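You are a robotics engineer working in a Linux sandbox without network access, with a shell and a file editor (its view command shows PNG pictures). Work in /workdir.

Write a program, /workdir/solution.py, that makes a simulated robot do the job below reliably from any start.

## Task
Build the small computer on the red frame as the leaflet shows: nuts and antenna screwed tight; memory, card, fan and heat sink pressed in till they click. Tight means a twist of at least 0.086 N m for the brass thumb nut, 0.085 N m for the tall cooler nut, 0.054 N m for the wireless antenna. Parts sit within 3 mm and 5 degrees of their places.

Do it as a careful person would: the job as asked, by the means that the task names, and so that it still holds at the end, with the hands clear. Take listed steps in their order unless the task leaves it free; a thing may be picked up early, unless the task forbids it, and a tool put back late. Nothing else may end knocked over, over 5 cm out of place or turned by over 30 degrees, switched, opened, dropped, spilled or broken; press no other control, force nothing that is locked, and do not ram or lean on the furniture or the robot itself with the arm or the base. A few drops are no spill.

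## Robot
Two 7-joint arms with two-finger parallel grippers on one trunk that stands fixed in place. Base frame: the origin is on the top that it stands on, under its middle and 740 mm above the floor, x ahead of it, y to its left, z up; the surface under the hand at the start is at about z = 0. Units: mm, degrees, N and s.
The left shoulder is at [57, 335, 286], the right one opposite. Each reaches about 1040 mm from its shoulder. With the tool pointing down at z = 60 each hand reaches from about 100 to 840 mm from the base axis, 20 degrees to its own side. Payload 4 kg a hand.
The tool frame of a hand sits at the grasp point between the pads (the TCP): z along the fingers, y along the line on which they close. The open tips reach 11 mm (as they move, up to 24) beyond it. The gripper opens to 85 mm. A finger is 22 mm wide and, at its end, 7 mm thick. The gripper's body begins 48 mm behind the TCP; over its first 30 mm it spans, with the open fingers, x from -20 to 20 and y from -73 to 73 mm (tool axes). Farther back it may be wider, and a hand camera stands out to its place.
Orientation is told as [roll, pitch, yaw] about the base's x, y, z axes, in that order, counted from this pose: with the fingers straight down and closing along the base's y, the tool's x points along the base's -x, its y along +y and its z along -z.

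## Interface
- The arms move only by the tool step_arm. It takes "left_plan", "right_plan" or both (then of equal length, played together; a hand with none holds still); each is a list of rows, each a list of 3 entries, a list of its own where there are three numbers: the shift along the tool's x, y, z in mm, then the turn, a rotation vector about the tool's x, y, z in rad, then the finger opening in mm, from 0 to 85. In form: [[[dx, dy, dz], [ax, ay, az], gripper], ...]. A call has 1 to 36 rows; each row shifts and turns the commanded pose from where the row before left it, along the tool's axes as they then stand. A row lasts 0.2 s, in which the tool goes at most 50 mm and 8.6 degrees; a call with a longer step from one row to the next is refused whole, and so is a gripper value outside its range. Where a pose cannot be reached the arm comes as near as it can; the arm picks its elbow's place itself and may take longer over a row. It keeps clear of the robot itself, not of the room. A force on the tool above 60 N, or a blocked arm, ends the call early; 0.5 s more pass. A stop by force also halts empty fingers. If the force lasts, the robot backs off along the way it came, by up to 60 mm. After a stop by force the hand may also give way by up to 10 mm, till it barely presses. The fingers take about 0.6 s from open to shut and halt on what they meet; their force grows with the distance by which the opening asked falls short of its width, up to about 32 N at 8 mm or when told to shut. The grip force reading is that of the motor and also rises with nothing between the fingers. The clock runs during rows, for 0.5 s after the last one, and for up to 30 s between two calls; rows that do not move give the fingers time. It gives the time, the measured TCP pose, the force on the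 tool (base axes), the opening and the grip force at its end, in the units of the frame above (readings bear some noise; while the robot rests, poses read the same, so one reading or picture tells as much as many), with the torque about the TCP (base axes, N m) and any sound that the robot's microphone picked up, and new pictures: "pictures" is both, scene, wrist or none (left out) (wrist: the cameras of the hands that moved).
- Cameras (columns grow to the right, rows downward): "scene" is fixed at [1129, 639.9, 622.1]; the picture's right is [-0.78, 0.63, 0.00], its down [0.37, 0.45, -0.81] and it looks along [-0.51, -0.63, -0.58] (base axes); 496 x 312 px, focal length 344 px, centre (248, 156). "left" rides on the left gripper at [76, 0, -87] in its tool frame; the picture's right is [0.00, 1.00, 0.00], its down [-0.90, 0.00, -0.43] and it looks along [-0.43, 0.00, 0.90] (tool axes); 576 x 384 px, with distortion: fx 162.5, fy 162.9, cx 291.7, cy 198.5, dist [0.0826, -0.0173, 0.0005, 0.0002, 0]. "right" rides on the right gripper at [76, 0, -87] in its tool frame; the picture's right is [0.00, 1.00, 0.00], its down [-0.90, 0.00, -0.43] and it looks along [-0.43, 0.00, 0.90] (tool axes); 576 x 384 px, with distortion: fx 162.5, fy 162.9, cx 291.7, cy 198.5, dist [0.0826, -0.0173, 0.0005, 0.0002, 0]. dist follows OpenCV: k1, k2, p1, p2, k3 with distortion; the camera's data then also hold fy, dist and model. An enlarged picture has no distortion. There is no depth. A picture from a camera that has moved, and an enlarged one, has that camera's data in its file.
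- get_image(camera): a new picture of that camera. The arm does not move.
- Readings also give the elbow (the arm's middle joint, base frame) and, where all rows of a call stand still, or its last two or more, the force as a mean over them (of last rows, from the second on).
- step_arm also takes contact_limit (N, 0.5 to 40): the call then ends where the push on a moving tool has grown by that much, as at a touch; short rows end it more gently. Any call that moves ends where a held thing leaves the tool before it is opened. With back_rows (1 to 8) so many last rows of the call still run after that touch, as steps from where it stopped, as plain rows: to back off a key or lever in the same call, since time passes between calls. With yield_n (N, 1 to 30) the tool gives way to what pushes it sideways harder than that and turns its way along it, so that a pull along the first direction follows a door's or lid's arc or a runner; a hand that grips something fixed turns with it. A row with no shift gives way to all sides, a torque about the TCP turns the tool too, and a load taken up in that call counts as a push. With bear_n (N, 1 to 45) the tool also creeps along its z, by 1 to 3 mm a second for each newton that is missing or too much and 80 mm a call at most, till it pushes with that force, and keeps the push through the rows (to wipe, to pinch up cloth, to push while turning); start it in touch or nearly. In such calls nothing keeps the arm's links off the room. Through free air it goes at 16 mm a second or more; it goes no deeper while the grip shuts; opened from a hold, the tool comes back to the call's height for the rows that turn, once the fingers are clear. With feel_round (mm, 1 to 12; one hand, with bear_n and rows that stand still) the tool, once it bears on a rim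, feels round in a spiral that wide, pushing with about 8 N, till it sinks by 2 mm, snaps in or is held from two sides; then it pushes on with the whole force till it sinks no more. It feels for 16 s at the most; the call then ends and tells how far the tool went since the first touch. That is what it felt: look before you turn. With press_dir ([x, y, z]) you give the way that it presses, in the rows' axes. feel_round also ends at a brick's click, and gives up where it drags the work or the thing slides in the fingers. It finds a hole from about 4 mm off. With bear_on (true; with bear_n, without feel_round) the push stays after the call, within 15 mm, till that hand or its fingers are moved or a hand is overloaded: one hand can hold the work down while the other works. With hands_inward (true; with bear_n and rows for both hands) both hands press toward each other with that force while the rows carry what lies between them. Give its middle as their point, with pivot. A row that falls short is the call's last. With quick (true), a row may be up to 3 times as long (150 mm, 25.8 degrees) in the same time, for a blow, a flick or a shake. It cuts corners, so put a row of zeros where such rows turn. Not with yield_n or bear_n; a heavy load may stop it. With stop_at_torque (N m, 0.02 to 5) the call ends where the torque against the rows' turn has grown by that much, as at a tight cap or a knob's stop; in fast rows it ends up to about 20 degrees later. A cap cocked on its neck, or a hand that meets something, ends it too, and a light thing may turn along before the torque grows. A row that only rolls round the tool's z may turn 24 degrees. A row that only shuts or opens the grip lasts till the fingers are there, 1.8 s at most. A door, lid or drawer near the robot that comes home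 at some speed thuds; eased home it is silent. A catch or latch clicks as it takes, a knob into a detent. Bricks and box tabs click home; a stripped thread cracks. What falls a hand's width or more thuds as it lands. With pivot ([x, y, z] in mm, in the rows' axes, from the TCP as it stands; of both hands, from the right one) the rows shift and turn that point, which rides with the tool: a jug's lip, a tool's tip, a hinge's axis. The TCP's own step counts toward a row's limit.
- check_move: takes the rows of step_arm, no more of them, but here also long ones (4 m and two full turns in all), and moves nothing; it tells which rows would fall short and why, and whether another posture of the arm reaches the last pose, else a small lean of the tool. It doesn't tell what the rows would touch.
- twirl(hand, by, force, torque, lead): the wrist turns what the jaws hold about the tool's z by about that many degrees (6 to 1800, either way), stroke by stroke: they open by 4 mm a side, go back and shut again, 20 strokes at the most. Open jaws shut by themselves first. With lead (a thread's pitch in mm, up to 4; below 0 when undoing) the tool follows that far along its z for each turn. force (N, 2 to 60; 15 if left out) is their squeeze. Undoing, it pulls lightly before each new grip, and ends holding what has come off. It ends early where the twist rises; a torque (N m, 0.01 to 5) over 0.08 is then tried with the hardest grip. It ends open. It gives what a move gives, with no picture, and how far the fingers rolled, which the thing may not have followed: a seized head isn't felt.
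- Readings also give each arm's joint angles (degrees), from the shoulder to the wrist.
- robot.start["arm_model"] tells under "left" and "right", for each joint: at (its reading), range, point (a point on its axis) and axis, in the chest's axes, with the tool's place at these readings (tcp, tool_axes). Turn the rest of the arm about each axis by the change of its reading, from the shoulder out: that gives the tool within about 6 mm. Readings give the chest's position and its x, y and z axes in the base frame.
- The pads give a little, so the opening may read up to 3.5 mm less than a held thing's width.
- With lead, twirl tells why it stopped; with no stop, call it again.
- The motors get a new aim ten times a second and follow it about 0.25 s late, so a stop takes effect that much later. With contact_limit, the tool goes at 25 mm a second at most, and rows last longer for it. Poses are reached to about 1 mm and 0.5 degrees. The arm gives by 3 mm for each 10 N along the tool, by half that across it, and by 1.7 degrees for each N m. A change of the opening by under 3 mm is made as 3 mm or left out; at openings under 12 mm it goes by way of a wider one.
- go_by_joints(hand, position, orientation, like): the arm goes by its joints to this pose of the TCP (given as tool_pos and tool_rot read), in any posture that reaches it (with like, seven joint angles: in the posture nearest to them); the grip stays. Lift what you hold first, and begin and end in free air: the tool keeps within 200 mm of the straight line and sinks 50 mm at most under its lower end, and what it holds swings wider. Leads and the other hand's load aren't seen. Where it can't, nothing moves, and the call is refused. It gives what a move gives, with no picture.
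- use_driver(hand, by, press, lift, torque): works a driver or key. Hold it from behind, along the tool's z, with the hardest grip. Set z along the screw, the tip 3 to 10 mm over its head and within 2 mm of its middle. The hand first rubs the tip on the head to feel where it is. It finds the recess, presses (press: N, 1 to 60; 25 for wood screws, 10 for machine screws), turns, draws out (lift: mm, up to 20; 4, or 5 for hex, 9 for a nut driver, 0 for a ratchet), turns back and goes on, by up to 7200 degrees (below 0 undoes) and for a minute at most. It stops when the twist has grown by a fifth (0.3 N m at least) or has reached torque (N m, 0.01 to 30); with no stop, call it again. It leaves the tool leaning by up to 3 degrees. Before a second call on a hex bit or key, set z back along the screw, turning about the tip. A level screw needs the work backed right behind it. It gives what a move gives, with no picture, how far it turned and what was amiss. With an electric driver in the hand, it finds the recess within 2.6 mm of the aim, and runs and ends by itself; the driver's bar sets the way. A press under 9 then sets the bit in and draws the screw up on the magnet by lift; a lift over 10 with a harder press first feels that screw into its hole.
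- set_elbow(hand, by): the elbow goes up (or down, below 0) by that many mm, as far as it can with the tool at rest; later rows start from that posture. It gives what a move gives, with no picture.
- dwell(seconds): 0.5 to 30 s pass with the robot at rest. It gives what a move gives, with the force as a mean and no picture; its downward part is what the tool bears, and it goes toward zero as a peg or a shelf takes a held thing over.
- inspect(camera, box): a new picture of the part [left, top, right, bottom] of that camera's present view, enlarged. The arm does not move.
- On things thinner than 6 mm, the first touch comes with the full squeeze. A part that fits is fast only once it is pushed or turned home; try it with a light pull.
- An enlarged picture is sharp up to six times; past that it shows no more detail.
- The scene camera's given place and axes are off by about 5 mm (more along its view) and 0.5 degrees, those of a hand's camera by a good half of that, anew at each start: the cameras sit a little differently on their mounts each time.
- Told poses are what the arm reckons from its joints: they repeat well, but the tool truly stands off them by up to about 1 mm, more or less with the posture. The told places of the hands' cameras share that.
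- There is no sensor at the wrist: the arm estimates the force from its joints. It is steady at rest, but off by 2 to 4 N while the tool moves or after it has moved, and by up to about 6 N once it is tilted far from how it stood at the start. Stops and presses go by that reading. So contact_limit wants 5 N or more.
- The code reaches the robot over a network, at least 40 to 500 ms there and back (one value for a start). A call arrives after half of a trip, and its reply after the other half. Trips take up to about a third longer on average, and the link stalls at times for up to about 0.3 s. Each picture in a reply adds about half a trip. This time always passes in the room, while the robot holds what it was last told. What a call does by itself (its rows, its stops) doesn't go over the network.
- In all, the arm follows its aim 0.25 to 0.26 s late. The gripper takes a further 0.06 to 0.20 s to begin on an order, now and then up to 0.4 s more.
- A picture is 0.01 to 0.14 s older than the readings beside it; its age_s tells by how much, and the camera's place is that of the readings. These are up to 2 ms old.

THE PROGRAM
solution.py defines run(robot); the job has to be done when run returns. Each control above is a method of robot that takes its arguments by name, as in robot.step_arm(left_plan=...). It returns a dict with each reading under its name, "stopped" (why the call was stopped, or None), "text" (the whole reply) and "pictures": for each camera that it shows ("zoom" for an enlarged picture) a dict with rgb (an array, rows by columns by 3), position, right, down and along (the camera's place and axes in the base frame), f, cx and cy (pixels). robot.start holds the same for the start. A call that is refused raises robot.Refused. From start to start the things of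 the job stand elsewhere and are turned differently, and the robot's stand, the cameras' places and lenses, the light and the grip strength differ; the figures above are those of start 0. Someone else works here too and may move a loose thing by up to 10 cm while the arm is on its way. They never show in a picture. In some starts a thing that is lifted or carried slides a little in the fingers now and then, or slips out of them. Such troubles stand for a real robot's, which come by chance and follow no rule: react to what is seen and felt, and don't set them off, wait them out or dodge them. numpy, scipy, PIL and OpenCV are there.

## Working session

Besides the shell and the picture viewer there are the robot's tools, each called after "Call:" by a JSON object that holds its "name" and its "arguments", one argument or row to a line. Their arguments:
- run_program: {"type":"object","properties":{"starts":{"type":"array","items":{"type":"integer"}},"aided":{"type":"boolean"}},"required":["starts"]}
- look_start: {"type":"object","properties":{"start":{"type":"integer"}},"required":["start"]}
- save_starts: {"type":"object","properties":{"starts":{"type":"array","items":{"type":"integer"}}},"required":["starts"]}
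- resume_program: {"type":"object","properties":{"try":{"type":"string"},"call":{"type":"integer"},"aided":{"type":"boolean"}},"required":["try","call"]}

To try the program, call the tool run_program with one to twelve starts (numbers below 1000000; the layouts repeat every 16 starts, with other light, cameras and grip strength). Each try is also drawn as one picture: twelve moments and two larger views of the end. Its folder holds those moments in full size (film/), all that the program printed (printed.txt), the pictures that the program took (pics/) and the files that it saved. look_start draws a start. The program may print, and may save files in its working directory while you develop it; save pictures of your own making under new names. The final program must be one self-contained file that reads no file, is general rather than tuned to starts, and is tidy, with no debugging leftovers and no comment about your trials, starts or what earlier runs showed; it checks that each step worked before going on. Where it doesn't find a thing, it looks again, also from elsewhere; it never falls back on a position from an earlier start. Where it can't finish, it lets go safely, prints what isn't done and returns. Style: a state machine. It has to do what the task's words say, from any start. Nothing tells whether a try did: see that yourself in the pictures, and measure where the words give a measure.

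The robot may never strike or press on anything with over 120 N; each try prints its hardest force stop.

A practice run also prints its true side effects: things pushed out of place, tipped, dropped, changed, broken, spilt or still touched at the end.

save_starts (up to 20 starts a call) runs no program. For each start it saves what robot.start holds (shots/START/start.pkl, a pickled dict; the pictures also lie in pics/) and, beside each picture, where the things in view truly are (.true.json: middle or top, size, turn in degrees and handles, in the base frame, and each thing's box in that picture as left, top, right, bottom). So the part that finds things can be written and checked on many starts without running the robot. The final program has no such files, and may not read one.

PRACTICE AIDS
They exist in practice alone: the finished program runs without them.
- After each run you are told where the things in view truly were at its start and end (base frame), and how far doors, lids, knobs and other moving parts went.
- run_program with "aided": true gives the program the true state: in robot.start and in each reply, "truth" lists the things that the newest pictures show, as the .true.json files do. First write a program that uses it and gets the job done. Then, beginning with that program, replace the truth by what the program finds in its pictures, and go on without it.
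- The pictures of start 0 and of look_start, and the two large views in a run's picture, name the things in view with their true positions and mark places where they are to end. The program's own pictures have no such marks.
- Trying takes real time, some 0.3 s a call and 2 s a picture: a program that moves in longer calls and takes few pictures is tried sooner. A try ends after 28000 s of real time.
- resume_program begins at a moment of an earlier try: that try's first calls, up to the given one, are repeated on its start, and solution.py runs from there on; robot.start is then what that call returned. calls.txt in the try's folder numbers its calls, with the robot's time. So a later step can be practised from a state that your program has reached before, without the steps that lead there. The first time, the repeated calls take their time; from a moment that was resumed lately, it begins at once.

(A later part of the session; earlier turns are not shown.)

```bash
cd /workdir && python3 lg.py 017_start35 115 119 a | cut -c1-150;  python3 lg.py 017_start35 266 268 a | cut -c1-150; python3 lg.py 017_start35 277 281 a | cut -c1-150; echo; python3 lg.py 017_start34 58 300 q
```

```text
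#115 t198 r 4 cl7} [722.2 -106.4 61.5] [-0.1 0.0 -90.1] F [-1.0 -2.2 2.1] w 22.1 J7 59.6 STOP 4: touch
#116 t199 r 2 cl9} [722.3 -106.4 61.4] [-0.2 0.0 -90.0] F [-4.5 -2.7 7.6] w 22.1 J7 59.9
#117 t202 r 8 [722.4 -106.2 61.4] [-0.2 0.0 -90.0] F [-4.6 -2.2 7.7] w 22.1 J7 59.9
#118 t204 r 9 [722.2 -106.1 61.4] [0.1 0.1 -90.1] F [-2.6 -1.7 7.0] w 22.1 J7 59.6
== let_go heat sink t204
 HEIGHT 1.3 rest 1.0 []
#119 t206 r 3 [722.1 -106.1 61.5] [-0.1 0.0 -90.1] F [-2.2 -1.9 1.5] w 30.8 J7 59.7
#266 t441 r 2 cl9} [661.2 -69.9 86.5] [-0.1 0.1 178.9] F [-1.5 0.5 8.4] w 49.9 J7 -28.9
#267 t444 r 8 [661.9 -69.5 86.3] [-0.1 0.2 178.9] F [-0.8 0.1 8.5] w 49.9 J7 -28.9
#268 t446 r 9 [662.1 -69.4 86.3] [-0.2 0.3 178.9] F [0.8 0.5 7.7] w 49.9 J7 -28.9
== let_go fan t446
 HEIGHT 1.5 rest 1.0 []
#277 t465 r 5 cl7} [662.2 -70.6 96.9] [0.0 0.0 -66.0] F [-3.4 -1.8 5.4] w 0.0 J7 78.0
#278 t467 r 8 [662.2 -70.2 96.9] [0.1 0.0 -66.0] F [-3.0 -2.2 5.7] w 0.0 J7 77.9
#279 t470 r 9 [662.2 -70.2 96.9] [0.1 0.1 -65.9] F [-3.2 -1.1 5.8] w 0.0 J7 78.1
#280 t472 r 11 [661.7 -70.4 96.0] [0.2 0.0 -66.0] F [-0.7 -1.5 4.5] w 0.0 J7 77.9 heard: snap
#281 t474 r 1 [660.6 -70.2 109.2] [0.0 0.1 -66.4] F [-1.3 0.2 0.7] w 0.0 J7 77.8

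 CAND motherboard [('0.69' [674.0 -345.0 42.0] 'err [-0.7 -0.3] fo') ('0.38' [673.0 -252.0 46.0] 'err [-1.9 92.6] fo') ('0.36' [739.0 -33
 CAND power supply [('0.82' [700.0 252.0 24.0] 'err [-0.5 1.7] fo') ('0.58' [488.0 -210.0 22.0] 'err [-212.5 -459.9') ('0.58' [725.0 -51
 CAND graphics card [('0.56' [470.0 -209.0 14.0] 'err [0.6 0.2] foot') ('0.49' [339.0 -190.0 38.0] 'err [-129.7 18.9') ('0.43' [658.0 1
 CAND drive [('0.43' [495.0 166.0 52.0] 'err [5.3 16.2] fo')]
 CAND memory module [('0.72' [682.0 176.0 27.0] 'err [-3.4 0.5] fo') ('0.67' [680.0 132.0 28.0] 'err [-4.5 1.8] fo') ('0.53' [736.0 181
 CAND cooler [('0.71' [514.0 -429.0 18.0] 'err [-0.6 1 ] fo') ('0.48' [789.0 -76.0 26.0] 'err [274.3 354.2] ') ('0.42' [786.0 119.0 19
 CAND fan [('0.71' [449.0 -343.0 11.0] 'err [0.1 0.1] foot') ('0.48' [644.0 148.0 11.0] 'err [194.7 491.5] ') ('0.46' [675.0 150.0 14.0]
 CAND processor [('0.74' [729.0 322.0 18.0] 'err [-0.8 1.7] fo') ('0.55' [733.0 328.0 5.0] 'err [3.3 7.7] foot') ('0.40' [484.0 -164.0 
 CAND heat sink [('0.82' [509.0 -117.0 12.0] 'err [-0.1 0.6] fo') ('0.45' [679.0 139.0 10.0] 'err [170.1 256.6] ') ('0.43' [694.0 184.0,
 CAND brass thumb nut [('0.74' [515.0 290.0 14.0] 'err [-1 1.1] fo') ('0.40' [452.0 -178.0 14.0] 'err [10.1 -436.4') ('0.40' [471.0 
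 CAND tall cooler nut [('0.84' [482.0 57.0 22.0] 'err [-3.5 1.5] fo') ('0.78' [485.0 -4.0 23.0] 'err [0.1 0.5] foot') ('0.61' [381.0 -18
 CAND antenna [('0.73' [544.0 325.0 34.0] 'err [-1.1 0.2] fo') ('0.61' [681.0 145.0 28.0] 'err [136.3 -180.2') ('0.61' [635.0 144.0 29
 MATCH graphics card False pic 40 0.48 [469.6 -208.8 13.8] err [0.6 0.2] foot -1.2 yaw -146.9 tilt 91/90
 MATCH graphics card False pic 42 0.30 [658.2 147.1 32.6] err [189.2 356.1] foot -5.9 yaw +177.0 tilt 1/90
 MATCH graphics card False pic 44 0.28 [494.7 -96.4 35.1] err [25.7 112.6] foot -4.4 yaw +83.7 tilt 9/90
 MATCH drive False pic 46 0.33 [495.3 166.2 51.9] err [5.3 16.2] foot -7.7 yaw -24.8 tilt 7/0
 MATCH brass thumb nut False pic 48 0.37 [452.1 -178.4 13.9] err [10.1 -436.4] foot +6.8 yaw +0.0 tilt 117/90
 MATCH motherboard True pic 50 0.74 [675 -344.7 42.8] err [0 0.3] foot -1.5 yaw -0.1 tilt 0/0
 CONFIRM True pic 52 0.69 moved [0.3 0.3 -0 -0 0 -0 ] err [0.4 0.6] foot -1.6 yaw -0.1 tilt 0/0
 FOLLOW pic 53 slid 0.0 0.0 sp [-0.8 -0.1 -0.7 0 -0.2 0.1] err [0.7 0.8] foot -2.5 yaw +0.2 tilt 0/0
== seat motherboard t219
 FOLLOW pic 54 slid 0.0 0.0 sp [-0.8 -0.1 -0.7 0 -0.2 0.1] err [1.2 -0.1] foot -2.2 yaw -0.2 tilt 0/0
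 ALIGN True pic 54 sup 0.70 by [0.3 -0.7 -0.1] frame [635.4 -115.8 -1 0.2]
 FOLLOW pic 55 slid 0.0 0.0 sp [-0.8 -0.1 -0.7 0 -0.2 0.1] err [1.1 -0 ] foot -1.9 yaw +0.3 tilt 0/0
 ALIGN True pic 55 sup 0.70 by [-0.1 -0.1 -0.4] frame [635.3 -115.9 -1.3 0.3]
 HEIGHT -0.2 rest 0.0 []
== verify motherboard t235
 ALIGN True pic 56 sup 0.79 by [0.3 0.9 0.2] frame [635.6 -115 -1.1 0 ]
 MATCH motherboard True pic 56 0.75 [635.8 -115.4 40.5] err [-0.2 -0.4] foot -1.7 yaw +0.1 tilt 0/0
 MATCH memory module True pic 58 0.70 [684.3 130.8 26.5] err [-0.7 0.8] foot +1.9 yaw +0.4 tilt 0/0
 CONFIRM True pic 60 0.49 moved [-0.1 -0.5 0 0 0 0.1] err [-0.8 0.3] foot +1.9 yaw +0.4 tilt 0/0
 FOLLOW pic 61 slid 0.0 0.0 sp [0.2 0.1 -0 0 -0.4 -0.1] err [-1.2 -0.1] foot +1.5 yaw +0.4 tilt 0/1
== seat memory module t269
 FOLLOW pic 62 slid 0.0 0.0 sp [0.2 0.1 -0 0 -0.4 -0.1] err [-0.6 0.3] foot +1.4 yaw +0.2 tilt 0/1
 ALIGN True pic 62 sup 0.92 by [-0.9 0.7 0.6] frame [635.1 -114.2 -0.6 0.5] err [-0.8 0.4] foot -0.6 yaw +0.6 tilt 0/0
 FOLLOW pic 63 slid 0.0 0.0 sp [0.2 0.1 -0 0 -0.4 -0.1] err [-1.3 0.1] foot +1.6 yaw -0.4 tilt 0/0
 ALIGN True pic 63 sup 0.89 by [0.1 -0.2 -0 ] frame [635.2 -114.4 -0.6 0.5] err [-0.7 0.2] foot -0.6 yaw +0.6 tilt 0/0
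#123 t278 l 4 cl7} [622.8 -68.8 78.5] [-0.2 0.0 -179.4] F [-0.9 -0.1 3.4] w 6.7 J7 -36.3 STOP 4: touch
#124 t280 l 4 cl9} [622.7 -68.6 78.0] [0.2 0.2 -179.4] F [0.3 0.0 1.5] w 6.7 J7 -36.1 STOP 4: touch
#127 t302 l 8 [620.8 -68.3 72.9] [0.4 0.7 179.8] F [1.6 -2.5 6.0] w 7.3 J7 -35.4 heard: snap
 HEIGHT 2.7 rest 2.5 ['snap']
 MATCH memory module True pic 64 0.71 [684.1 175.2 26 ] err [-0.9 0.2] foot +1.4 yaw +0.4 tilt 0/0
 CONFIRM True pic 66 0.51 moved [0.1 0.2 0 0 0 0 ] err [-0.8 0.3] foot +1.4 yaw +0.4 tilt 0/0
 FOLLOW pic 67 slid 0.0 0.0 sp [0.1 0 -0 0 -0.2 -0.1] err [-0.9 0.5] foot +1.5 yaw +0.3 tilt 0/0
== seat memory module t326
 FOLLOW pic 68 slid 0.0 0.0 sp [0.1 0 -0 0 -0.2 -0.1] err [-0.7 0.2] foot +1.6 yaw -0.2 tilt 0/0
 ALIGN True pic 68 sup 0.90 by [-0.8 0.6 0 ] frame [633.9 -113.9 -0.6 0.1] err [0.1 0.7] foot -0.6 yaw +0.2 tilt 0/0
 FOLLOW pic 69 slid 0.0 0.0 sp [0.1 0 -0 0 -0.2 -0.1] err [-0.9 0 ] foot +1.6 yaw +0.3 tilt 0/0
 ALIGN True pic 69 sup 0.85 by [0.1 -0.3 0.1] frame [633.9 -114.2 -0.5 0.1] err [0 0.3] foot -0.5 yaw +0.2 tilt 0/0
#145 t336 l 4 cl7} [621.5 -44.8 84.1] [0.0 0.0 -179.7] F [0.0 -1.4 2.2] w 6.7 J7 -34.2 STOP 4: touch
#146 t338 l 4 cl9} [621.5 -44.8 84.1] [0.0 0.0 -179.7] F [0.3 -1.2 1.8] w 6.7 J7 -34.1 STOP 4: touch
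 HEIGHT 3.1 rest 2.5 []
== verify memory module t365
 ALIGN True pic 70 sup 0.78 by [1.3 -0.4 -1 ] frame [634.7 -114.7 -1.5 -0.3] err [-0.2 -0.1] foot -1.5 yaw -0.3 tilt 0/0
 MATCH memory module True pic 70 0.71 [623.6 -46.1 44.6] err [0.6 -1.1] foot +0.0 yaw -0.2 tilt 0/2
== press memory module t381
#161 t392 l 5 cl7} [624.5 -45.7 88.7] [-0.1 -0.2 -124.2] F [0.4 -0.7 1.7] w 0.0 J7 -86.1 STOP 5: touch
#162 t394 l 3 cl9} [624.7 -46.2 88.6] [0.2 -0.2 -123.6] F [-0.5 -0.3 7.9] w 0.0 J7 -86.7 heard: snap
== set_back graphics card t397 it is nowhere to be seen
== recover graphics card t397
== survey graphics card t397
 CAND graphics card [('0.63' [617.0 -62.0 55.0] 'err [148.1 147.1] ') ('0.62' [607.0 -37.0 92.0] 'err [138.1 172.5] ') ('0.57' [580.0 -78
 CAND drive [('0.72' [486.0 259.0 53.0] 'err [-4 4] foot') ('0.61' [491.0 152.0 56.0] 'err [1.2 2.5] foot') ('0.44' [634.0 -40.0 75.0
 CAND brass thumb nut [('0.62' [558.0 -89.0 32.0] 'err [115.9 -346.7') ('0.50' [577.0 -132.0 36.0] 'err [135.2 -389.6') ('0.49' [593.0 
 MATCH graphics card True pic 102 0.58 [622.4 -61.6 53.3] err [153.4 147.4] foot +15.3 yaw -3.7 tilt 0/90
 MATCH graphics card True pic 104 0.51 [626.4 -61.2 55.5] err [157.4 147.8] foot +17.5 yaw -4.1 tilt 0/90
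 CONFIRM True pic 106 0.39 moved [0.6 -0.2 0 0 0 0.4] err [158.1 147.6] foot +17.5 yaw -3.7 tilt 0/90
== set_back graphics card t500 the fingers did not shut on it
== recover graphics card t500
 MATCH graphics card True pic 107 0.46 [626.1 -57.5 54.9] err [157.1 151.5] foot +16.9 yaw +178.4 tilt 0/90
 CONFIRM False pic 109 0.23 moved [0 0 0 0 0 0] err [157.1 151.5] foot +16.9 yaw +178.4 tilt 0/90
== set_back graphics card t514 it is not where it was
 MATCH antenna True pic 110 0.80 [544.4 325.1 35 ] err [-0.6 0.1] foot +0.0 yaw +0.0 tilt 0/0
 MATCH drive True pic 112 0.69 [489.2 255.3 54.3] err [-0.8 0.3] foot -1.6 yaw +0.4 tilt 0/0
 CONFIRM True pic 114 0.75 moved [0.1 0.1 0 -0 -0 -0 ] err [-0.6 0.3] foot +0.0 yaw +0.0 tilt 0/0
 FOLLOW pic 115 slid 0.0 0.0 sp [-0.2 -0.2 -0.2 0 0.7 0 ] err [-0.7 -0 ] foot -0.2 yaw +0.0 tilt 0/0
== seat antenna t552
 FOLLOW pic 116 slid 0.0 0.0 sp [-0.2 -0.2 -0.2 0 0.7 0 ] err [-0.9 0.3] foot -0.4 yaw +0.0 tilt 0/0
 ALIGN True pic 116 sup 0.94 by [-0.8 1 0.6] frame [633.8 -113.6 -1 -0.2] err [-1.1 1 ] foot -1.0 yaw -0.2 tilt 0/0
 FOLLOW pic 117 slid 9.2 14.5 sp [-0.1 -0.2 -0.2 0 0.7 0 ] err [1 -0.2] foot -10.7 yaw +0.0 tilt 14/0
== seat antenna t562
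 FOLLOW pic 118 slid 0.0 0.0 sp [-0.1 -0.2 -0.2 0 0.7 0 ] err [3.3 0.1] foot -8.3 yaw +0.0 tilt 1/15
 ALIGN True pic 118 sup 0.83 by [0.7 -0.6 -0 ] frame [634.4 -114.1 -1 -0.2] err [-0.5 0.4] foot -1.0 yaw -0.1 tilt 0/0
 FOLLOW pic 119 slid 0.0 0.0 sp [-0.1 -0.2 -0.2 0 0.7 0 ] err [3.5 0.2] foot -8.0 yaw +0.0 tilt 0/14
 ALIGN True pic 119 sup 0.83 by [0 0.2 -0 ] frame [634.4 -113.9 -1 -0.2] err [-0.5 0.6] foot -1.0 yaw -0.1 tilt 0/0
== set_back antenna t572 it went down beside its thread
== recover antenna t572
 ALIGN True pic 120 sup 0.87 by [0.5 0.7 -0.3] frame [634.9 -113.2 -1.3 -0.1] err [0 1.3] foot -1.3 yaw -0.0 tilt 0/0
== seat antenna t578
 FOLLOW pic 121 slid 0.0 0.0 sp [-0.1 -0.2 -0.2 0 0.7 0 ] err [3.1 0.3] foot -6.4 yaw +0.0 tilt 0/15
 ALIGN True pic 121 sup 0.82 by [-0.8 -0.7 0.5] frame [634.2 -113.9 -0.8 -0.1] err [-0.7 0.7] foot -0.8 yaw -0.0 tilt 0/0
 FOLLOW pic 122 slid 0.0 0.0 sp [-0.1 -0.2 -0.2 0 0.7 0 ] err [2.8 -0.1] foot -6.9 yaw +0.0 tilt 0/14
 ALIGN True pic 122 sup 0.85 by [0.1 -0.3 -0 ] frame [634.3 -114.1 -0.8 -0.1] err [-0.6 0.4] foot -0.8 yaw -0.0 tilt 0/0
 HEIGHT 1.2 rest 3.7 []
== verify antenna t594
 ALIGN True pic 123 sup 0.75 by [-0.2 -0.3 -0.3] frame [634.7 -114.7 -1.1 -0.6] err [-0.2 -0.1] foot -1.1 yaw -0.5 tilt 0/0
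 MATCH antenna False pic 123 0.18 [604 -188.8 84.9] err [54 35.2] foot +51.9 yaw +0.0 tilt 0/81
== set_back antenna t606 it is not to be seen in its place
== recover antenna t606
```

```bash
cd /workdir && python3 lg.py 017_start44 59 310 q | grep -v "^== \(recover\|seat\|verify\)"
```

```text
 CAND motherboard [('0.78' [576.0 -247.0 43.0] 'err [0.6 -1.9] fo') ('0.38' [576.0 -159.0 69.0] 'err [0.9 86.3] fo') ('0.37' [523.0 -27
 CAND power supply [('0.84' [600.0 350.0 25.0] 'err [-0.3 -0.2] fo') ('0.50' [473.0 -266.0 20.0] 'err [-126.8 -615.6') ('0.49' [371.0 -30
 CAND graphics card [('0.70' [340.0 -115.0 10.0] 'err [-2.3 -1.4] fo') ('0.52' [338.0 -70.0 17.0] 'err [-3.9 43.6] fo') ('0.49' [390.0 -3
 CAND drive [('0.69' [391.0 250.0 55.0] 'err [0.8 0.2] foot') ('0.68' [387.0 357.0 54.0] 'err [-3 2.4] fo') ('0.36' [386.0 -54.0 54.0
 CAND memory module [('0.78' [585.0 275.0 24.0] 'err [-0 0] foot') ('0.77' [585.0 230.0 27.0] 'err [-0.4 0.2] fo') ('0.57' [635.0 229
 CAND cooler [('0.76' [415.0 -331.0 18.0] 'err [-0.5 -0.8] fo') ('0.53' [319.0 -136.0 17.0] 'err [-96.1 194.3] ') ('0.49' [311.0 -55.0 2
 CAND fan [('0.87' [448.0 -259.0 14.0] 'err [-0.2 -1.3] fo') ('0.50' [554.0 248.0 15.0] 'err [106.4 505.7] ') ('0.48' [607.0 248.0 13.0]
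 CAND processor [('0.80' [629.0 420.0 19.0] 'err [-0.6 -0.1] fo') ('0.53' [634.0 426.0 6.0] 'err [4 5.7] foot') ('0.46' [379.0 -66.0 2
 CAND heat sink [('0.54' [303.0 -273.0 10.0] 'err [-0.1 -1.9] fo') ('0.39' [549.0 -324.0 13.0] 'err [245.8 -53.5] ') ('0.39' [619.0 241.0
 CAND brass thumb nut [('0.79' [375.0 427.0 14.0] 'err [0.4 0.6] foot') ('0.71' [447.0 479.0 7.0] 'err [-0.8 0.1] fo') ('0.38' [443.0 42
 CAND tall cooler nut [('0.83' [382.0 157.0 24.0] 'err [-2.6 1.7] fo') ('0.78' [385.0 96.0 23.0] 'err [-0.3 0.7] fo') ('0.64' [265.0 -1
 CAND antenna [('0.79' [445.0 426.0 33.0] 'err [-0.4 0.6] fo') ('0.61' [533.0 243.0 30.0] 'err [88.2 -181.6') ('0.61' [560.0 243.0 28
 MATCH heat sink True pic 40 0.61 [303.2 -272.8 7.3] err [0.2 -1.8] foot -1.2 yaw +0.3 tilt 0/0
 MATCH drive True pic 42 0.72 [389.6 250.2 55.4] err [-0.4 0.2] foot -0.5 yaw -0.2 tilt 0/0
 MATCH drive True pic 44 0.67 [389.5 355.2 56.3] err [-0.5 0.2] foot +0.4 yaw +0.2 tilt 0/0
 CONFIRM True pic 46 0.50 moved [0.8 -0.2 -0 -0 0 -0.3] err [0.4 -0 ] foot -0.5 yaw -0.4 tilt 0/0
 FOLLOW pic 47 slid 0.0 0.0 sp [0.1 -0 -0.2 -0 -0 0 ] err [0.4 -0 ] foot -0.4 yaw -0.4 tilt 0/0
 FOLLOW pic 48 slid 0.0 0.0 sp [0.1 -0 -0.2 -0 -0 0 ] err [0.2 0 ] foot -0.5 yaw -0.2 tilt 0/0
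 ALIGN True pic 48 sup 0.79 by [0.2 2.1 0.1] frame [534.7 -14.5 0.6 -0.3]
 FOLLOW pic 49 slid 0.0 0.0 sp [0.1 -0 -0.2 -0 -0 0 ] err [-0.1 -0.4] foot -0.2 yaw -0.2 tilt 0/0
 ALIGN True pic 49 sup 0.84 by [0 -0 -0.1] frame [534.7 -14.5 0.5 -0.3]
 HEIGHT -0.8 rest 0.0 []
 ALIGN True pic 50 sup 0.76 by [-0.1 0.4 0.2] frame [534.9 -14.3 0.7 -0.2]
 MATCH drive True pic 50 0.69 [616 133.8 61.1] err [-1 0.8] foot -2.8 yaw -0.4 tilt 0/0
 MATCH drive True pic 52 0.63 [389.6 355 55.1] err [-0.4 0 ] foot -0.8 yaw -0.2 tilt 0/0
 CONFIRM True pic 54 0.53 moved [0.1 -0.1 0 -0 0 0.5] err [-0.3 -0.1] foot -0.8 yaw +0.3 tilt 0/0
 FOLLOW pic 55 slid 0.0 0.0 sp [0.1 -0.1 -0.2 0.1 -0 -0 ] err [0.5 -0.2] foot -0.8 yaw +0.3 tilt 0/0
 FOLLOW pic 56 slid 0.0 0.0 sp [0.1 -0.1 -0.2 0.1 -0 -0 ] err [0.2 -0.2] foot -0.7 yaw -0.4 tilt 0/0
 ALIGN True pic 56 sup 0.61 by [1.1 -0.1 -0.1] frame [536.2 -14.5 0.6 -0.1] err [0.1 0.6] foot +0.4 yaw -0.4 tilt 0/0
 FOLLOW pic 57 slid 0.0 0.0 sp [0.1 -0.1 -0.2 0.1 -0 -0 ] err [-0.3 0.2] foot -0.2 yaw -0.4 tilt 0/0
 ALIGN True pic 57 sup 0.63 by [1.1 -0.1 -0.1] frame [537.4 -14.6 0.5 -0.1] err [1.3 0.6] foot +0.3 yaw -0.3 tilt 0/0
#107 t212 l 8 cl7} [579.9 133.0 138.4] [0.0 -0.3 89.7] F [0.2 -0.6 0.4] w 6.8 J7 62.0 STOP 5: touch
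#108 t214 l 8 cl9} [580.0 133.0 138.4] [0.0 -0.3 89.7] F [0.1 -0.2 -0.6] w 6.8 J7 61.9 STOP 4: touch
 HEIGHT 14.2 rest 0.0 []
 ALIGN True pic 58 sup 0.60 by [-0.9 0.1 -0 ] frame [536.3 -14.5 0.5 -0.2] err [0.4 1.6] foot +0.3 yaw -0.4 tilt 0/0
 MATCH drive True pic 58 0.58 [579.3 136.8 72.7] err [2.3 -2.2] foot +7.0 yaw -2.3 tilt 5/18
== set_back drive t241 it sits 4.0 mm aside 8.7 mm high and 5 degrees off
 ALIGN True pic 60 sup 0.78 by [-1.1 -0.3 0.1] frame [535.1 -14.8 0.6 -0.2] err [-0.7 1.3] foot +0.4 yaw -0.5 tilt 0/0
 MATCH drive True pic 61 0.58 [579.5 137.1 72.5] err [2.5 -1.9] foot +6.2 yaw -2.2 tilt 6/18
 CONFIRM True pic 63 0.49 moved [-0.3 -0 -0 0 -0 -0.1] err [2.1 -1.9] foot +6.2 yaw -2.3 tilt 6/18
 FOLLOW pic 64 slid 0.0 0.0 sp [0 -0.2 -0 -0 0.2 -0 ] err [0 -2.2] foot +6.0 yaw -0.7 tilt 5/18
 FOLLOW pic 65 slid 0.0 0.0 sp [0 -0.2 -0 -0 0.2 -0 ] err [0.2 -2.5] foot +6.8 yaw -0.3 tilt 0/14
 ALIGN True pic 65 sup 0.61 by [1.1 0.2 -0.2] frame [536.5 -14.6 0.5 -0.2] err [0.5 1.5] foot +0.2 yaw -0.4 tilt 0/0
 FOLLOW pic 66 slid 0.0 0.0 sp [0 -0.2 -0 -0 0.2 -0 ] err [0.6 -1.9] foot +6.9 yaw -0.3 tilt 0/14
 ALIGN True pic 66 sup 0.62 by [1 0.1 0.1] frame [537.6 -14.6 0.5 -0.1] err [1.5 1.6] foot +0.3 yaw -0.4 tilt 0/0
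#135 t275 l 8 cl7} [579.8 132.4 139.4] [0.0 -0.2 90.2] F [-0.7 -0.8 -1.5] w 6.8 J7 60.8 STOP 4: touch
#136 t276 l 11 cl9} [580.3 131.8 139.2] [0.1 -0.6 90.3] F [-1.0 0.1 -1.3] w 6.8 J7 60.5 STOP 4: touch
#137 t286 l 10 {'bear_n': 8 'feel_round': 3} [575.9 134.3 124.6] [-0.7 1.1 89.7] F [0.2 -1.6 -0.8] w 6.8 J7 61.4 the left tool went since the first touch: [-4.5 1.9 -14.7] | STOP 10: it sank and bears again or is held from two sid
 HEIGHT 11.6 rest 0.0 []
 ALIGN True pic 67 sup 0.57 by [-1.3 -0.1 -0.2] frame [536.2 -14.7 0.3 -0.2] err [0.2 1.5] foot +0.1 yaw -0.4 tilt 0/0
 MATCH drive True pic 67 0.66 [577.7 139.8 74.9] err [-0.3 -2.2] foot +4.7 yaw -2.0 tilt 12/17
== set_back drive t295 it sits 3.8 mm aside 12.1 mm high and 12 degrees off
 ALIGN True pic 69 sup 0.80 by [-0.6 -0.5 0.2] frame [535.5 -15.2 0.5 -0.3] err [-0.3 0.8] foot +0.2 yaw -0.5 tilt 0/0
 MATCH drive True pic 70 0.75 [577.3 142.2 73.1] err [-0.7 0.2] foot +1.2 yaw -0.1 tilt 17/17
 CONFIRM True pic 72 0.54 moved [-0.1 -0.3 -0 0 0 0.1] err [-0.9 -0.1] foot +1.2 yaw -0.1 tilt 17/17
 FOLLOW pic 73 slid 0.0 0.0 sp [0.1 -0.1 -0.1 -0 -0.1 -0 ] err [-0.1 -0.4] foot +1.0 yaw -0.0 tilt 17/17
 FOLLOW pic 74 slid 0.0 0.0 sp [0.1 -0.1 -0.1 -0 -0.1 -0 ] err [0.4 -0.2] foot +1.2 yaw -0.3 tilt 0/0
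 ALIGN True pic 74 sup 0.69 by [1.4 0.4 -0 ] frame [536.8 -14.8 0.4 -0.2] err [1.1 1.2] foot +0.2 yaw -0.5 tilt 0/0
 FOLLOW pic 75 slid 0.0 0.0 sp [0.1 -0.1 -0.1 -0 -0.1 -0 ] err [0.4 -0 ] foot +1.4 yaw -0.3 tilt 0/0
 ALIGN True pic 75 sup 0.63 by [0.2 -0.1 0 ] frame [537 -14.9 0.5 -0.3] err [1.3 1.1] foot +0.2 yaw -0.5 tilt 0/0
#161 t333 l 8 cl7} [580.1 130.6 134.7] [0.1 -5.0 89.8] F [-0.4 -1.6 -0.2] w 6.8 J7 57.3 STOP 5: touch
#162 t334 l 9 cl9} [579.9 130.4 134.7] [0.1 -4.9 89.8] F [-0.2 -1.4 -0.3] w 6.8 J7 57.3 STOP 4: touch
== set_back drive t353 it does not go in
#167 t360 l 10 cl7} [267.6 352.9 102.7] [0.0 -4.6 89.6] F [-1.4 -1.1 -0.3] w 6.8 J7 73.7 STOP 8: touch
#168 t361 l 6 cl9} [267.9 353.0 102.7] [0.2 -4.5 89.6] F [-0.8 -0.6 -0.4] w 6.8 J7 74.1 STOP 3: touch
 HEIGHT -11.2 rest 0.0 []
 MATCH power supply True pic 76 0.88 [600.3 349.8 25.3] err [0.3 -0.2] foot -0.5 yaw -0.2 tilt 0/0
 CONFIRM True pic 78 0.76 moved [-0.3 0.2 0 -0 0 -0 ] err [0 -0] foot -0.4 yaw -0.2 tilt 0/0
 FOLLOW pic 79 slid 0.0 0.0 sp [0.7 -0 0.1 -0 -0.5 -0 ] err [-0.9 0.2] foot -0.5 yaw -0.3 tilt 0/0
 FOLLOW pic 80 slid 0.0 0.0 sp [0.7 -0 0.1 -0 -0.5 -0 ] err [-0.2 0.4] foot -0.2 yaw -0.1 tilt 0/0
 ALIGN True pic 80 sup 0.68 by [-1.9 0.3 -0 ] frame [535.2 -14.6 0.4 -0.2] err [-0.7 1.5] foot +0.2 yaw -0.5 tilt 0/0
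 FOLLOW pic 81 slid 0.0 0.0 sp [0.7 -0 0.1 -0 -0.5 -0 ] err [-0.8 0.2] foot -0.6 yaw -0.1 tilt 0/0
 ALIGN True pic 81 sup 0.75 by [-0.2 -0.1 -0.1] frame [535.1 -14.6 0.3 -0.2] err [-0.8 1.5] foot +0.1 yaw -0.4 tilt 0/0
#185 t389 l 5 cl7} [496.2 133.1 59.1] [0.1 0.5 -180.0] F [-2.0 1.2 -6.2] w 53.9 J7 -16.8 STOP 5: touch
#186 t391 l 4 cl9} [495.5 132.8 56.6] [0.1 0.0 179.6] F [1.2 -0.2 -3.8] w 53.9 J7 -16.5 STOP 4: touch
 HEIGHT 3.4 rest 0.0 []
 ALIGN True pic 82 sup 0.64 by [-0.8 -0 -0.3] frame [534.3 -14.7 -0 -0.2] err [-1.6 1.3] foot -0.3 yaw -0.5 tilt 0/0
 MATCH power supply True pic 82 0.81 [495.8 132.3 38.6] err [-0.2 -0.7] foot +4.7 yaw -0.3 tilt 0/5
== set_back power supply t400 it sits 1.4 mm aside 5.1 mm high and 0 degrees off
 ALIGN True pic 84 sup 0.86 by [0.9 -0 0.4] frame [535.1 -14.8 0.4 -0.3] err [-0.4 1.1] foot +0.1 yaw -0.6 tilt 0/0
 MATCH power supply True pic 85 0.84 [496.6 132.5 37.8] err [0.6 -0.5] foot +0.3 yaw -0.3 tilt 4/5
 CONFIRM True pic 87 0.67 moved [0.3 0.5 -0 -0 -0 -0.2] err [0.8 0 ] foot +0.3 yaw -0.5 tilt 4/5
 FOLLOW pic 88 slid 0.0 0.0 sp [-0 -0 -0 0 0.7 -0.1] err [1.4 0.5] foot +0.3 yaw -0.6 tilt 4/5
 FOLLOW pic 89 slid 0.0 0.0 sp [-0 -0 -0 0 0.7 -0.1] err [0.9 0.7] foot +0.5 yaw -0.6 tilt 0/1
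 ALIGN True pic 89 sup 0.79 by [-0.3 -0 -0.1] frame [535.1 -14.7 0.3 -0.2] err [-0.7 1.3] foot +0.0 yaw -0.5 tilt 0/0
 FOLLOW pic 90 slid 0.0 0.0 sp [-0 -0 -0 0 0.7 -0.1] err [0.6 -0.2] foot +0.5 yaw -0.1 tilt 0/1
 ALIGN True pic 90 sup 0.81 by [-0.1 -0.1 0.1] frame [535.2 -14.7 0.4 -0.2] err [-0.8 1.4] foot +0.1 yaw -0.4 tilt 0/0
#210 t429 l 5 cl7} [495.8 132.7 58.5] [-0.1 0.4 -179.9] F [-1.4 -0.9 -4.6] w 53.9 J7 -17.9 STOP 5: touch
#211 t430 l 4 cl9} [495.7 133.3 56.6] [0.0 -0.3 179.6] F [-0.3 -1.1 -4.1] w 53.9 J7 -17.2 STOP 4: touch
 HEIGHT 3.4 rest 0.0 []
 ALIGN True pic 91 sup 0.56 by [-0.2 -0.3 -0 ] frame [534.9 -15.1 0.3 -0.2] err [-1 1] foot +0.1 yaw -0.4 tilt 0/0
 MATCH power supply True pic 91 0.84 [495.1 133 37.5] err [0.1 -0 ] foot +0.3 yaw -0.2 tilt 4/5
== set_back power supply t440 it sits 1.1 mm aside 3.8 mm high and 4 degrees off
 ALIGN True pic 93 sup 0.87 by [0.3 0 0.4] frame [535.1 -15 0.7 -0.3] err [-0.6 0.9] foot +0.4 yaw -0.5 tilt 0/0
 MATCH power supply True pic 94 0.85 [495.5 132.7 37.8] err [0.5 -0.3] foot +0.2 yaw -0.5 tilt 4/5
 CONFIRM True pic 96 0.72 moved [0.1 0.7 0 -0 0 -0.1] err [0.6 0.4] foot +0.2 yaw -0.5 tilt 4/5
 FOLLOW pic 97 slid 0.0 0.0 sp [-0.9 -0.1 -0.2 0.1 -0.9 -0.1] err [1.1 0.4] foot +0.3 yaw -0.8 tilt 4/5
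 FOLLOW pic 98 slid 0.0 0.0 sp [-0.9 -0.1 -0.2 0.1 -0.9 -0.1] err [0.7 -0.1] foot -0.1 yaw -0.3 tilt 0/0
 ALIGN True pic 98 sup 0.77 by [-0.2 0.3 -0.1] frame [535.2 -14.7 0.5 -0.2] err [-0.7 1.4] foot +0.3 yaw -0.4 tilt 0/0
 FOLLOW pic 99 slid 0.0 0.0 sp [-0.9 -0.1 -0.2 0.1 -0.9 -0.1] err [0.5 0.4] foot +0.2 yaw -0.3 tilt 0/0
 ALIGN True pic 99 sup 0.72 by [0.1 0.1 -0.3] frame [535.2 -14.5 0.3 -0.2] err [-0.6 1.5] foot +0.0 yaw -0.5 tilt 0/0
#235 t468 l 5 cl7} [496.4 133.3 59.3] [-0.1 -5.1 179.7] F [-1.4 -1.8 -3.8] w 53.9 J7 -16.4 STOP 5: touch
#236 t469 l 4 cl9} [496.1 133.4 58.6] [-0.1 -4.8 179.8] F [-0.4 -0.2 -4.2] w 53.9 J7 -16.5 STOP 3: touch
#237 t483 l 10 {'bear_n': 8 'feel_round': 3} [496.0 133.5 52.3] [0.2 -8.2 179.8] F [-1.0 -1.0 -1.1] w 53.9 J7 -15.5 the left tool went since the first touch: [-0.5 0.1 -5.1] | STOP 10: it sank and bears again or is held from two s
 HEIGHT -0.6 rest 0.0 []
 ALIGN True pic 100 sup 0.60 by [-0.3 -0.3 0.1] frame [534.9 -14.9 0.3 -0.2] err [-0.9 1.1] foot +0.1 yaw -0.5 tilt 0/0
 MATCH power supply False pic 100 0.42 [494.2 133.4 33.1] err [0.2 -0.6] foot -3.5 yaw -0.2 tilt 3/0
== set_back power supply t492 it is not to be seen in its place
 MATCH motherboard True pic 102 0.79 [574.7 -246.7 44.5] err [-0.3 -1.7] foot +0.2 yaw -0.3 tilt 0/0
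 CONFIRM True pic 104 0.70 moved [0.8 0.1 0 0 0 -0.1] err [0.4 -1.6] foot +0.2 yaw -0.3 tilt 0/0
 FOLLOW pic 105 slid 0.0 0.0 sp [-0 -0.1 -0.3 0.1 0.1 0.1] err [0.5 -2.2] foot -0.2 yaw -0.2 tilt 0/0
 FOLLOW pic 106 slid 0.0 0.0 sp [-0 -0.1 -0.3 0.1 0.1 0.1] err [0.6 -1.5] foot +0.8 yaw -0.4 tilt 0/0
 ALIGN True pic 106 sup 0.63 by [0.2 -1.6 0.1] frame [535.1 -16.5 0.4 -0.2] err [-0.7 -0.5] foot +0.1 yaw -0.5 tilt 0/0
 FOLLOW pic 107 slid 0.0 0.0 sp [-0 -0.1 -0.3 0.1 0.1 0.1] err [0.5 -1.7] foot +0.6 yaw -0.4 tilt 0/0
 ALIGN True pic 107 sup 0.67 by [-0.2 -1.1 0.5] frame [534.9 -17.7 0.9 -0.1] err [-1.1 -1.5] foot +0.7 yaw -0.4 tilt 0/0
#259 t527 r 6 cl7} [535.1 -92.1 71.5] [0.0 -0.2 179.7] F [1.6 1.3 -3.4] w 22.0 J7 -34.2 STOP 5: touch
#260 t530 r 5 cl9} [535.1 -90.5 60.9] [0.0 -0.3 179.9] F [1.4 2.8 -2.1] w 22.0 J7 -34.1 STOP 5: touch
 HEIGHT -0.4 rest 0.0 []
 ALIGN True pic 108 sup 0.77 by [0.4 0.7 -0.3] frame [535.3 -17 0.6 -0.3] err [-0.4 -1 ] foot +0.3 yaw -0.5 tilt 0/0
 MATCH motherboard True pic 108 0.80 [535.2 -17.6 42 ] err [-0.8 -1.6] foot -0.2 yaw -0.3 tilt 0/0
 MATCH graphics card True pic 110 0.84 [341.1 -115.8 11.1] err [-0.9 -1.8] foot -0.4 yaw +169.6 tilt 95/96
 CONFIRM True pic 112 0.63 moved [0.9 0.4 -0 0 -0 0.2] err [0 -1.6] foot -0.4 yaw +169.8 tilt 95/96
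 FOLLOW pic 113 slid 3.0 0.5 sp [0 0 0 0 -0 -0] err [-0 1] foot +0.9 yaw +175.2 tilt 95/96
== pass_on graphics card t566
 FOLLOW pic 114 slid 0.0 0.0 sp [0 0 0 0 -0 -0] err [-0.8 -1 ] foot +5.7 yaw -0.3 tilt 45/46
 CONFIRM True pic 115 0.61 moved [-0.1 -0.3 -0.9 0.7 -0.3 0 ] err [-1 -1.5] foot +3.1 yaw +0.3 tilt 45/46
 FOLLOW pic 116 slid 6.8 3.5 sp [-0 0 -0 -0 0 0] err [4.3 2.3] foot +1.6 yaw +0.1 tilt 46/46
 FOLLOW pic 117 slid 0.8 7.0 sp [0 -0 -0 -0 -0 0] err [5.7 1.8] foot -5.1 yaw -0.4 tilt 46/46
 FOLLOW pic 118 slid 0.0 0.0 sp [0 -0 -0 -0 -0 0] err [1.1 5.8] foot +8.9 yaw -0.2 tilt 0/10
 ALIGN True pic 118 sup 0.93 by [-0.1 0.2 0.2] frame [535.2 -16.8 0.8 -0.3] err [-0.5 -0.8] foot +0.5 yaw -0.5 tilt 0/0
 FOLLOW pic 119 slid 0.0 0.0 sp [0 -0 -0 -0 -0 0] err [0.5 5.5] foot +8.9 yaw -0.2 tilt 0/10
 ALIGN True pic 119 sup 0.91 by [0.2 0.1 0.3] frame [535.4 -16.7 1.1 -0.2] err [-0.4 -0.7] foot +0.9 yaw -0.5 tilt 0/0
#294 t599 r 5 cl7} [601.6 -44.3 92.9] [0.3 25.5 -90.0] F [-0.6 2.8 -2.1] w 16.5 J7 83.2 STOP 5: touch
#295 t601 r 3 cl9} [601.8 -44.5 93.0] [0.2 25.6 -90.3] F [-0.1 2.2 -1.5] w 16.5 J7 83.1 STOP 3: touch
 HEIGHT 3.7 rest 1.2 []
```

```bash
cd /workdir && python3 lg.py 017_start45 59 310 q | grep -v "^== \(recover\|seat\|verify\)" | cut -c1-130 | tail -22; echo ======; python3 lg.py 017_start41 75 200 q | grep -v "^== \(recover\|verify\)" | cut -c1-150
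```

```text
 HEIGHT -0.3 rest 0.0 []
 ALIGN True pic 51 sup 0.75 by [-0.3 1.5 0.4] frame [683.3 -66 0.5 0.2]
 MATCH motherboard True pic 51 0.77 [684 -66.7 43.9] err [-2 -0.7] foot +1.6 yaw +0.2 tilt 0/0
 MATCH brass thumb nut True pic 53 0.56 [485.6 315.5 7.1] err [-2.4 -0.5] foot +1.3 yaw +0.0 tilt 44/90
 MATCH drive True pic 55 0.56 [541.1 305.2 54.8] err [1.1 0.2] foot -1.1 yaw -0.9 tilt 0/0
 CONFIRM False pic 57 0.12 moved [0 0 0 0 0 0] err [-2.4 -0.5] foot +1.3 yaw +0.0 tilt 44/90
== set_back brass thumb nut t188 it is not where it was
 MATCH brass thumb nut True pic 58 0.60 [485.9 315.9 2.9] err [-2.1 -0.1] foot -3.0 yaw +0.0 tilt 43/90
 CONFIRM False pic 60 0.10 moved [0 0 0 0 0 0] err [-2.1 -0.1] foot -3.0 yaw +0.0 tilt 43/90
== set_back brass thumb nut t202 it is not where it was
 MATCH brass thumb nut True pic 61 0.58 [486 315.6 1.5] err [-2 -0.4] foot -4.6 yaw +0.0 tilt 38/90
 CONFIRM False pic 63 0.12 moved [0 0 0 0 0 0] err [-2 -0.4] foot -4.5 yaw +0.0 tilt 38/90
== set_back brass thumb nut t215 it is not where it was
 MATCH brass thumb nut True pic 64 0.59 [485.4 315.7 2.2] err [-2.6 -0.3] foot -3.7 yaw +0.0 tilt 43/90
 CONFIRM False pic 66 0.17 moved [0 0 0 0 0 0] err [-2.6 -0.3] foot -3.6 yaw +0.0 tilt 43/90
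== set_back brass thumb nut t227 it is not where it was
 MATCH brass thumb nut True pic 67 0.58 [485.3 315.6 1.1] err [-2.7 -0.4] foot -4.7 yaw +0.0 tilt 43/90
 CONFIRM False pic 69 0.14 moved [0 0 0 0 0 0] err [-2.7 -0.4] foot -4.7 yaw +0.0 tilt 43/90
== set_back brass thumb nut t239 it is not where it was
 MATCH brass thumb nut True pic 70 0.58 [486 314.8 0.9] err [-2 -1.2] foot -5.3 yaw +0.0 tilt 34/90
 CONFIRM False pic 72 0.12 moved [0 0 0 0 0 0] err [-2 -1.2] foot -5.2 yaw +0.0 tilt 34/90
== set_back brass thumb nut t250 it is not where it was
======
 FOLLOW pic 45 slid 0.0 0.0 sp [0.7 0 0.4 -0.1 0.2 0.2] err [-1.6 0.6] foot +1.5 yaw -0.1 tilt 0/0
 ALIGN True pic 45 sup 0.66 by [-0.1 0 -0.2] frame [635.2 -114.8 0.7 -0 ]
#76 t135 r 6 cl7} [635.3 -189.1 61.8] [0.0 0.2 179.9] F [2.9 1.5 1.6] w 22.0 J7 -16.6 STOP 6: touch
 HEIGHT 0.2 rest 0.0 []
 ALIGN True pic 46 sup 0.76 by [-0.3 0.6 0.4] frame [634.9 -114.2 1.1 0 ]
 MATCH motherboard True pic 46 0.78 [635.5 -114.3 44 ] err [-0.5 0.7] foot +1.8 yaw +0.0 tilt 0/0
 MATCH processor True pic 48 0.84 [729.7 320 18.8] err [-0.3 -0 ] foot -0.2 yaw +0.3 tilt 0/0
 CONFIRM True pic 50 0.75 moved [0.4 -0 -0 -0 0 -0.1] err [0.1 -0 ] foot -0.2 yaw +0.2 tilt 0/0
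 FOLLOW pic 51 slid 0.3 2.7 sp [-0 0 0 0 -0 0] err [0.5 -0.1] foot -1.2 yaw +0.6 tilt 3/2
== seat processor t169
 FOLLOW pic 52 slid 0.0 0.0 sp [-0 0 0 0 -0 0] err [0.7 -0.5] foot +1.2 yaw +0.9 tilt 0/4
 ALIGN True pic 52 sup 0.91 by [0.2 -0.8 -1.2] frame [635.1 -115 -0.1 0.2] err [-0.3 -0.1] foot -0.1 yaw +0.2 tilt 0/0
 FOLLOW pic 53 slid 0.0 0.0 sp [-0 0 0 0 -0 0] err [-0.1 -0.6] foot +0.9 yaw +0.9 tilt 0/4
 ALIGN True pic 53 sup 0.88 by [0.2 0.3 -0.2] frame [635.3 -114.7 -0.3 0.2] err [-0.1 0.2] foot -0.3 yaw +0.2 tilt 0/0
#100 t176 l 4 cl7} [611.3 -118.0 58.5] [0.0 1.9 89.8] F [0.4 -0.6 2.9] w 0.0 J7 44.8 stops so far: 1 the hardest at 60 N | STOP 4: the force on the to
== set_back processor t176 it slipped out of the fingers
#101 t178 l 10 [609.8 -110.9 107.9] [-0.5 2.2 85.3] F [-1.1 -0.2 -1.0] w 0.0 J7 49.5 stops so far: 1 the hardest at 60 N | STOP 3: the held thing left
== set_back processor t178 the left arm did not arrive (STOP 3: the held thing left the tool; the commanded pose is now the measured one)
 ALIGN True pic 54 sup 0.90 by [-1.6 1.2 -0.4] frame [633.8 -113.5 -0.7 0.3] err [0.4 0.4] foot -0.7 yaw +0.3 tilt 0/0
 MATCH processor True pic 55 0.77 [609.6 -117.9 34 ] err [0.6 1.1] foot +2.0 yaw +0.0 tilt 0/0
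 CONFIRM True pic 57 0.70 moved [-0.5 0.1 -0 0 0 -0.1] err [0.1 1.1] foot +1.9 yaw -0.0 tilt 0/0
 FOLLOW pic 58 slid 0.0 0.0 sp [0.1 0.2 0.2 0 0.6 0 ] err [-0.4 1.1] foot +2.2 yaw +0.1 tilt 0/0
== seat processor t204
 FOLLOW pic 59 slid 0.0 0.0 sp [0.1 0.2 0.2 0 0.6 0 ] err [-0.2 0.9] foot +1.9 yaw -0.5 tilt 0/0
 ALIGN True pic 59 sup 0.74 by [-0.3 0.2 1.7] frame [633.5 -113.5 1 0 ] err [0.1 0.4] foot +1.0 yaw +0.0 tilt 0/0
 FOLLOW pic 60 slid 0.0 0.0 sp [0.1 0.2 0.2 0 0.6 0 ] err [-0.7 0.6] foot +2.7 yaw +0.0 tilt 0/0
 ALIGN True pic 60 sup 0.71 by [-0.1 0.1 0.4] frame [633.4 -113.4 1.3 -0.1] err [0 0.5] foot +1.3 yaw -0.1 tilt 0/0
#119 t210 r 4 cl7} [609.3 -117.8 56.3] [-0.1 0.0 -90.0] F [0.9 -0.5 5.2] w 34.9 J7 55.9 stops so far: 1 the hardest at 60 N | STOP 4: touch
 HEIGHT 0.9 rest 0.0 []
 ALIGN True pic 61 sup 0.78 by [-0 0.2 0.2] frame [633.3 -113.1 1.5 -0 ] err [-0 0.8] foot +1.5 yaw -0.0 tilt 0/0
 MATCH processor True pic 61 0.79 [609.2 -118 33.9] err [-0.8 1 ] foot +1.9 yaw -0.0 tilt 0/0
 MATCH cooler True pic 63 0.77 [515 -428.7 21 ] err [-0 1.3] foot -0.5 yaw +0.2 tilt 5/0
 CONFIRM True pic 65 0.73 moved [0.2 -0.4 0 0 -0 0.7] err [0.1 0.9] foot -0.4 yaw +0.9 tilt 5/0
 FOLLOW pic 66 slid 7.3 1.7 sp [0 0 0 -0 0 -0] err [-2.1 0.2] foot -8.0 yaw +0.1 tilt 5/0
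== seat cooler t237
 FOLLOW pic 67 slid 0.0 0.0 sp [0 0 0 -0 0 -0] err [-2 1] foot -0.6 yaw +0.3 tilt 0/5
 ALIGN True pic 67 sup 0.74 by [-0 -0.4 0 ] frame [633.3 -113.5 1.5 0 ] err [-0.1 0.4] foot +1.5 yaw +0.0 tilt 0/0
 FOLLOW pic 68 slid 8.0 3.4 sp [0 0 0 0 0 -0] err [-3.7 1.2] foot -11.4 yaw +0.2 tilt 3/5
== seat cooler t242
 FOLLOW pic 69 slid 0.0 0.0 sp [0 0 0 0 0 -0] err [-4.6 0.8] foot -5.2 yaw +0.9 tilt 0/7
 ALIGN True pic 69 sup 0.73 by [0.1 0.4 -0.1] frame [633.4 -113.1 1.5 0 ] err [0.1 0.9] foot +1.5 yaw +0.0 tilt 0/0
 FOLLOW pic 70 slid 0.0 0.0 sp [0 0 0 0 0 -0] err [-4.9 0.4] foot -5.5 yaw +0.9 tilt 0/7
 ALIGN True pic 70 sup 0.77 by [-0 -0.3 -0 ] frame [633.4 -113.4 1.4 0.1] err [0 0.5] foot +1.4 yaw +0.1 tilt 0/0
#146 t249 r 7 cl7} [615.5 -118.1 86.7] [-0.1 -4.7 179.7] F [0.6 3.6 0.6] w 54.0 J7 -19.1 stops so far: 1 the hardest at 60 N | STOP 7: touch
 HEIGHT 0.6 rest 0.0 []
 ALIGN True pic 71 sup 0.71 by [0.1 0.1 0 ] frame [633.5 -113.3 1.4 -0 ] err [0.1 0.6] foot +1.4 yaw -0.0 tilt 0/0
 MATCH cooler True pic 71 0.59 [609.5 -116.4 51.5] err [-2.5 -14.4] foot +13.5 yaw -4.2 tilt 0/43
== set_back cooler t260 it sits 2.1 mm aside 2.5 mm high and 4 degrees off
 ALIGN True pic 73 sup 0.88 by [0.5 -0.5 -0.4] frame [634 -113.7 1 -0 ] err [0.6 0.2] foot +1.0 yaw -0.0 tilt 0/0
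 MATCH cooler True pic 74 0.62 [609.7 -107.2 49.7] err [-2.3 -5.2] foot +11.7 yaw +88.8 tilt 0/43
 CONFIRM True pic 76 0.53 moved [0.7 0 -0 -0 0 0.5] err [-1.6 -5.2] foot +11.7 yaw +89.2 tilt 0/43
 FOLLOW pic 77 slid 0.0 0.0 sp [0.2 -0.1 -0.3 0 0.1 -0 ] err [-0 -5] foot +12.0 yaw +89.4 tilt 0/43
== seat cooler t283
 FOLLOW pic 78 slid 0.0 0.0 sp [0.2 -0.1 -0.3 0 0.1 -0 ] err [-5.1 1.2] foot +12.0 yaw +89.3 tilt 0/43
 ALIGN True pic 78 sup 0.75 by [-0.5 0.1 0.4] frame [633.4 -113.7 1.4 -0 ] err [0.1 0.3] foot +1.4 yaw -0.0 tilt 0/0
 FOLLOW pic 79 slid 8.2 7.9 sp [0.3 -0.1 -0.3 0 0.1 -0 ] err [-3.6 1.3] foot -1.7 yaw +88.8 tilt 8/43
== seat cooler t290
 FOLLOW pic 80 slid 2.0 0.7 sp [0.3 -0.1 -0.3 0 0.1 -0 ] err [0 1.1] foot +2.5 yaw +88.9 tilt 1/35
 ALIGN True pic 80 sup 0.73 by [-0.1 0.1 -0 ] frame [633.4 -113.6 1.4 -0 ] err [0 0.4] foot +1.4 yaw -0.0 tilt 0/0
 FOLLOW pic 81 slid 0.0 0.0 sp [0.3 -0.1 -0.3 0 0.1 -0 ] err [0.3 1.1] foot +2.3 yaw +89.9 tilt 0/36
 ALIGN True pic 81 sup 0.80 by [0.1 -0.1 0.1] frame [633.5 -113.6 1.5 -0 ] err [0.1 0.3] foot +1.5 yaw -0.0 tilt 0/0
 HEIGHT -2.5 rest 0.0 []
 ALIGN True pic 82 sup 0.74 by [-0.1 0.1 -0.2] frame [633.4 -113.5 1.3 -0.1] err [0.1 0.4] foot +1.3 yaw -0.1 tilt 0/0
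 MATCH cooler True pic 82 0.58 [603.7 -117.1 47.9] err [2.7 0.9] foot -3.2 yaw -88.9 tilt 4/0
== set_back cooler t304 it sits 5.0 mm aside -0.8 mm high and 4 degrees off
 ALIGN True pic 84 sup 0.88 by [0.5 -0.5 -0.2] frame [634 -114 1.1 -0 ] err [0.6 -0.1] foot +1.1 yaw -0.1 tilt 0/0
 MATCH cooler True pic 85 0.80 [600.9 -117.6 49.7] err [-0.1 0.4] foot +1.7 yaw -0.4 tilt 0/0
 CONFIRM True pic 87 0.68 moved [0.1 -0.5 0 0 0 0.4] err [-0 -0.1] foot +1.7 yaw -0.0 tilt 0/0
 FOLLOW pic 88 slid 0.0 0.0 sp [0.2 0.3 0.3 -0 -0 0.1] err [-0.9 0.3] foot +2.1 yaw +0.1 tilt 0/0
== seat cooler t327
 FOLLOW pic 89 slid 9.2 7.4 sp [0.3 0.3 0.3 -0 -0 0.1] err [0.4 1.6] foot -12.8 yaw +0.1 tilt 7/0
== seat cooler t332
 FOLLOW pic 90 slid 0.0 0.0 sp [0.3 0.3 0.3 -0 -0 0.1] err [-0.4 1.1] foot -1.3 yaw -0.3 tilt 0/8
 ALIGN True pic 90 sup 0.78 by [-0.5 0.4 0.2] frame [633.5 -113.6 1.3 0 ] err [0.1 0.3] foot +1.3 yaw +0.0 tilt 0/0
```

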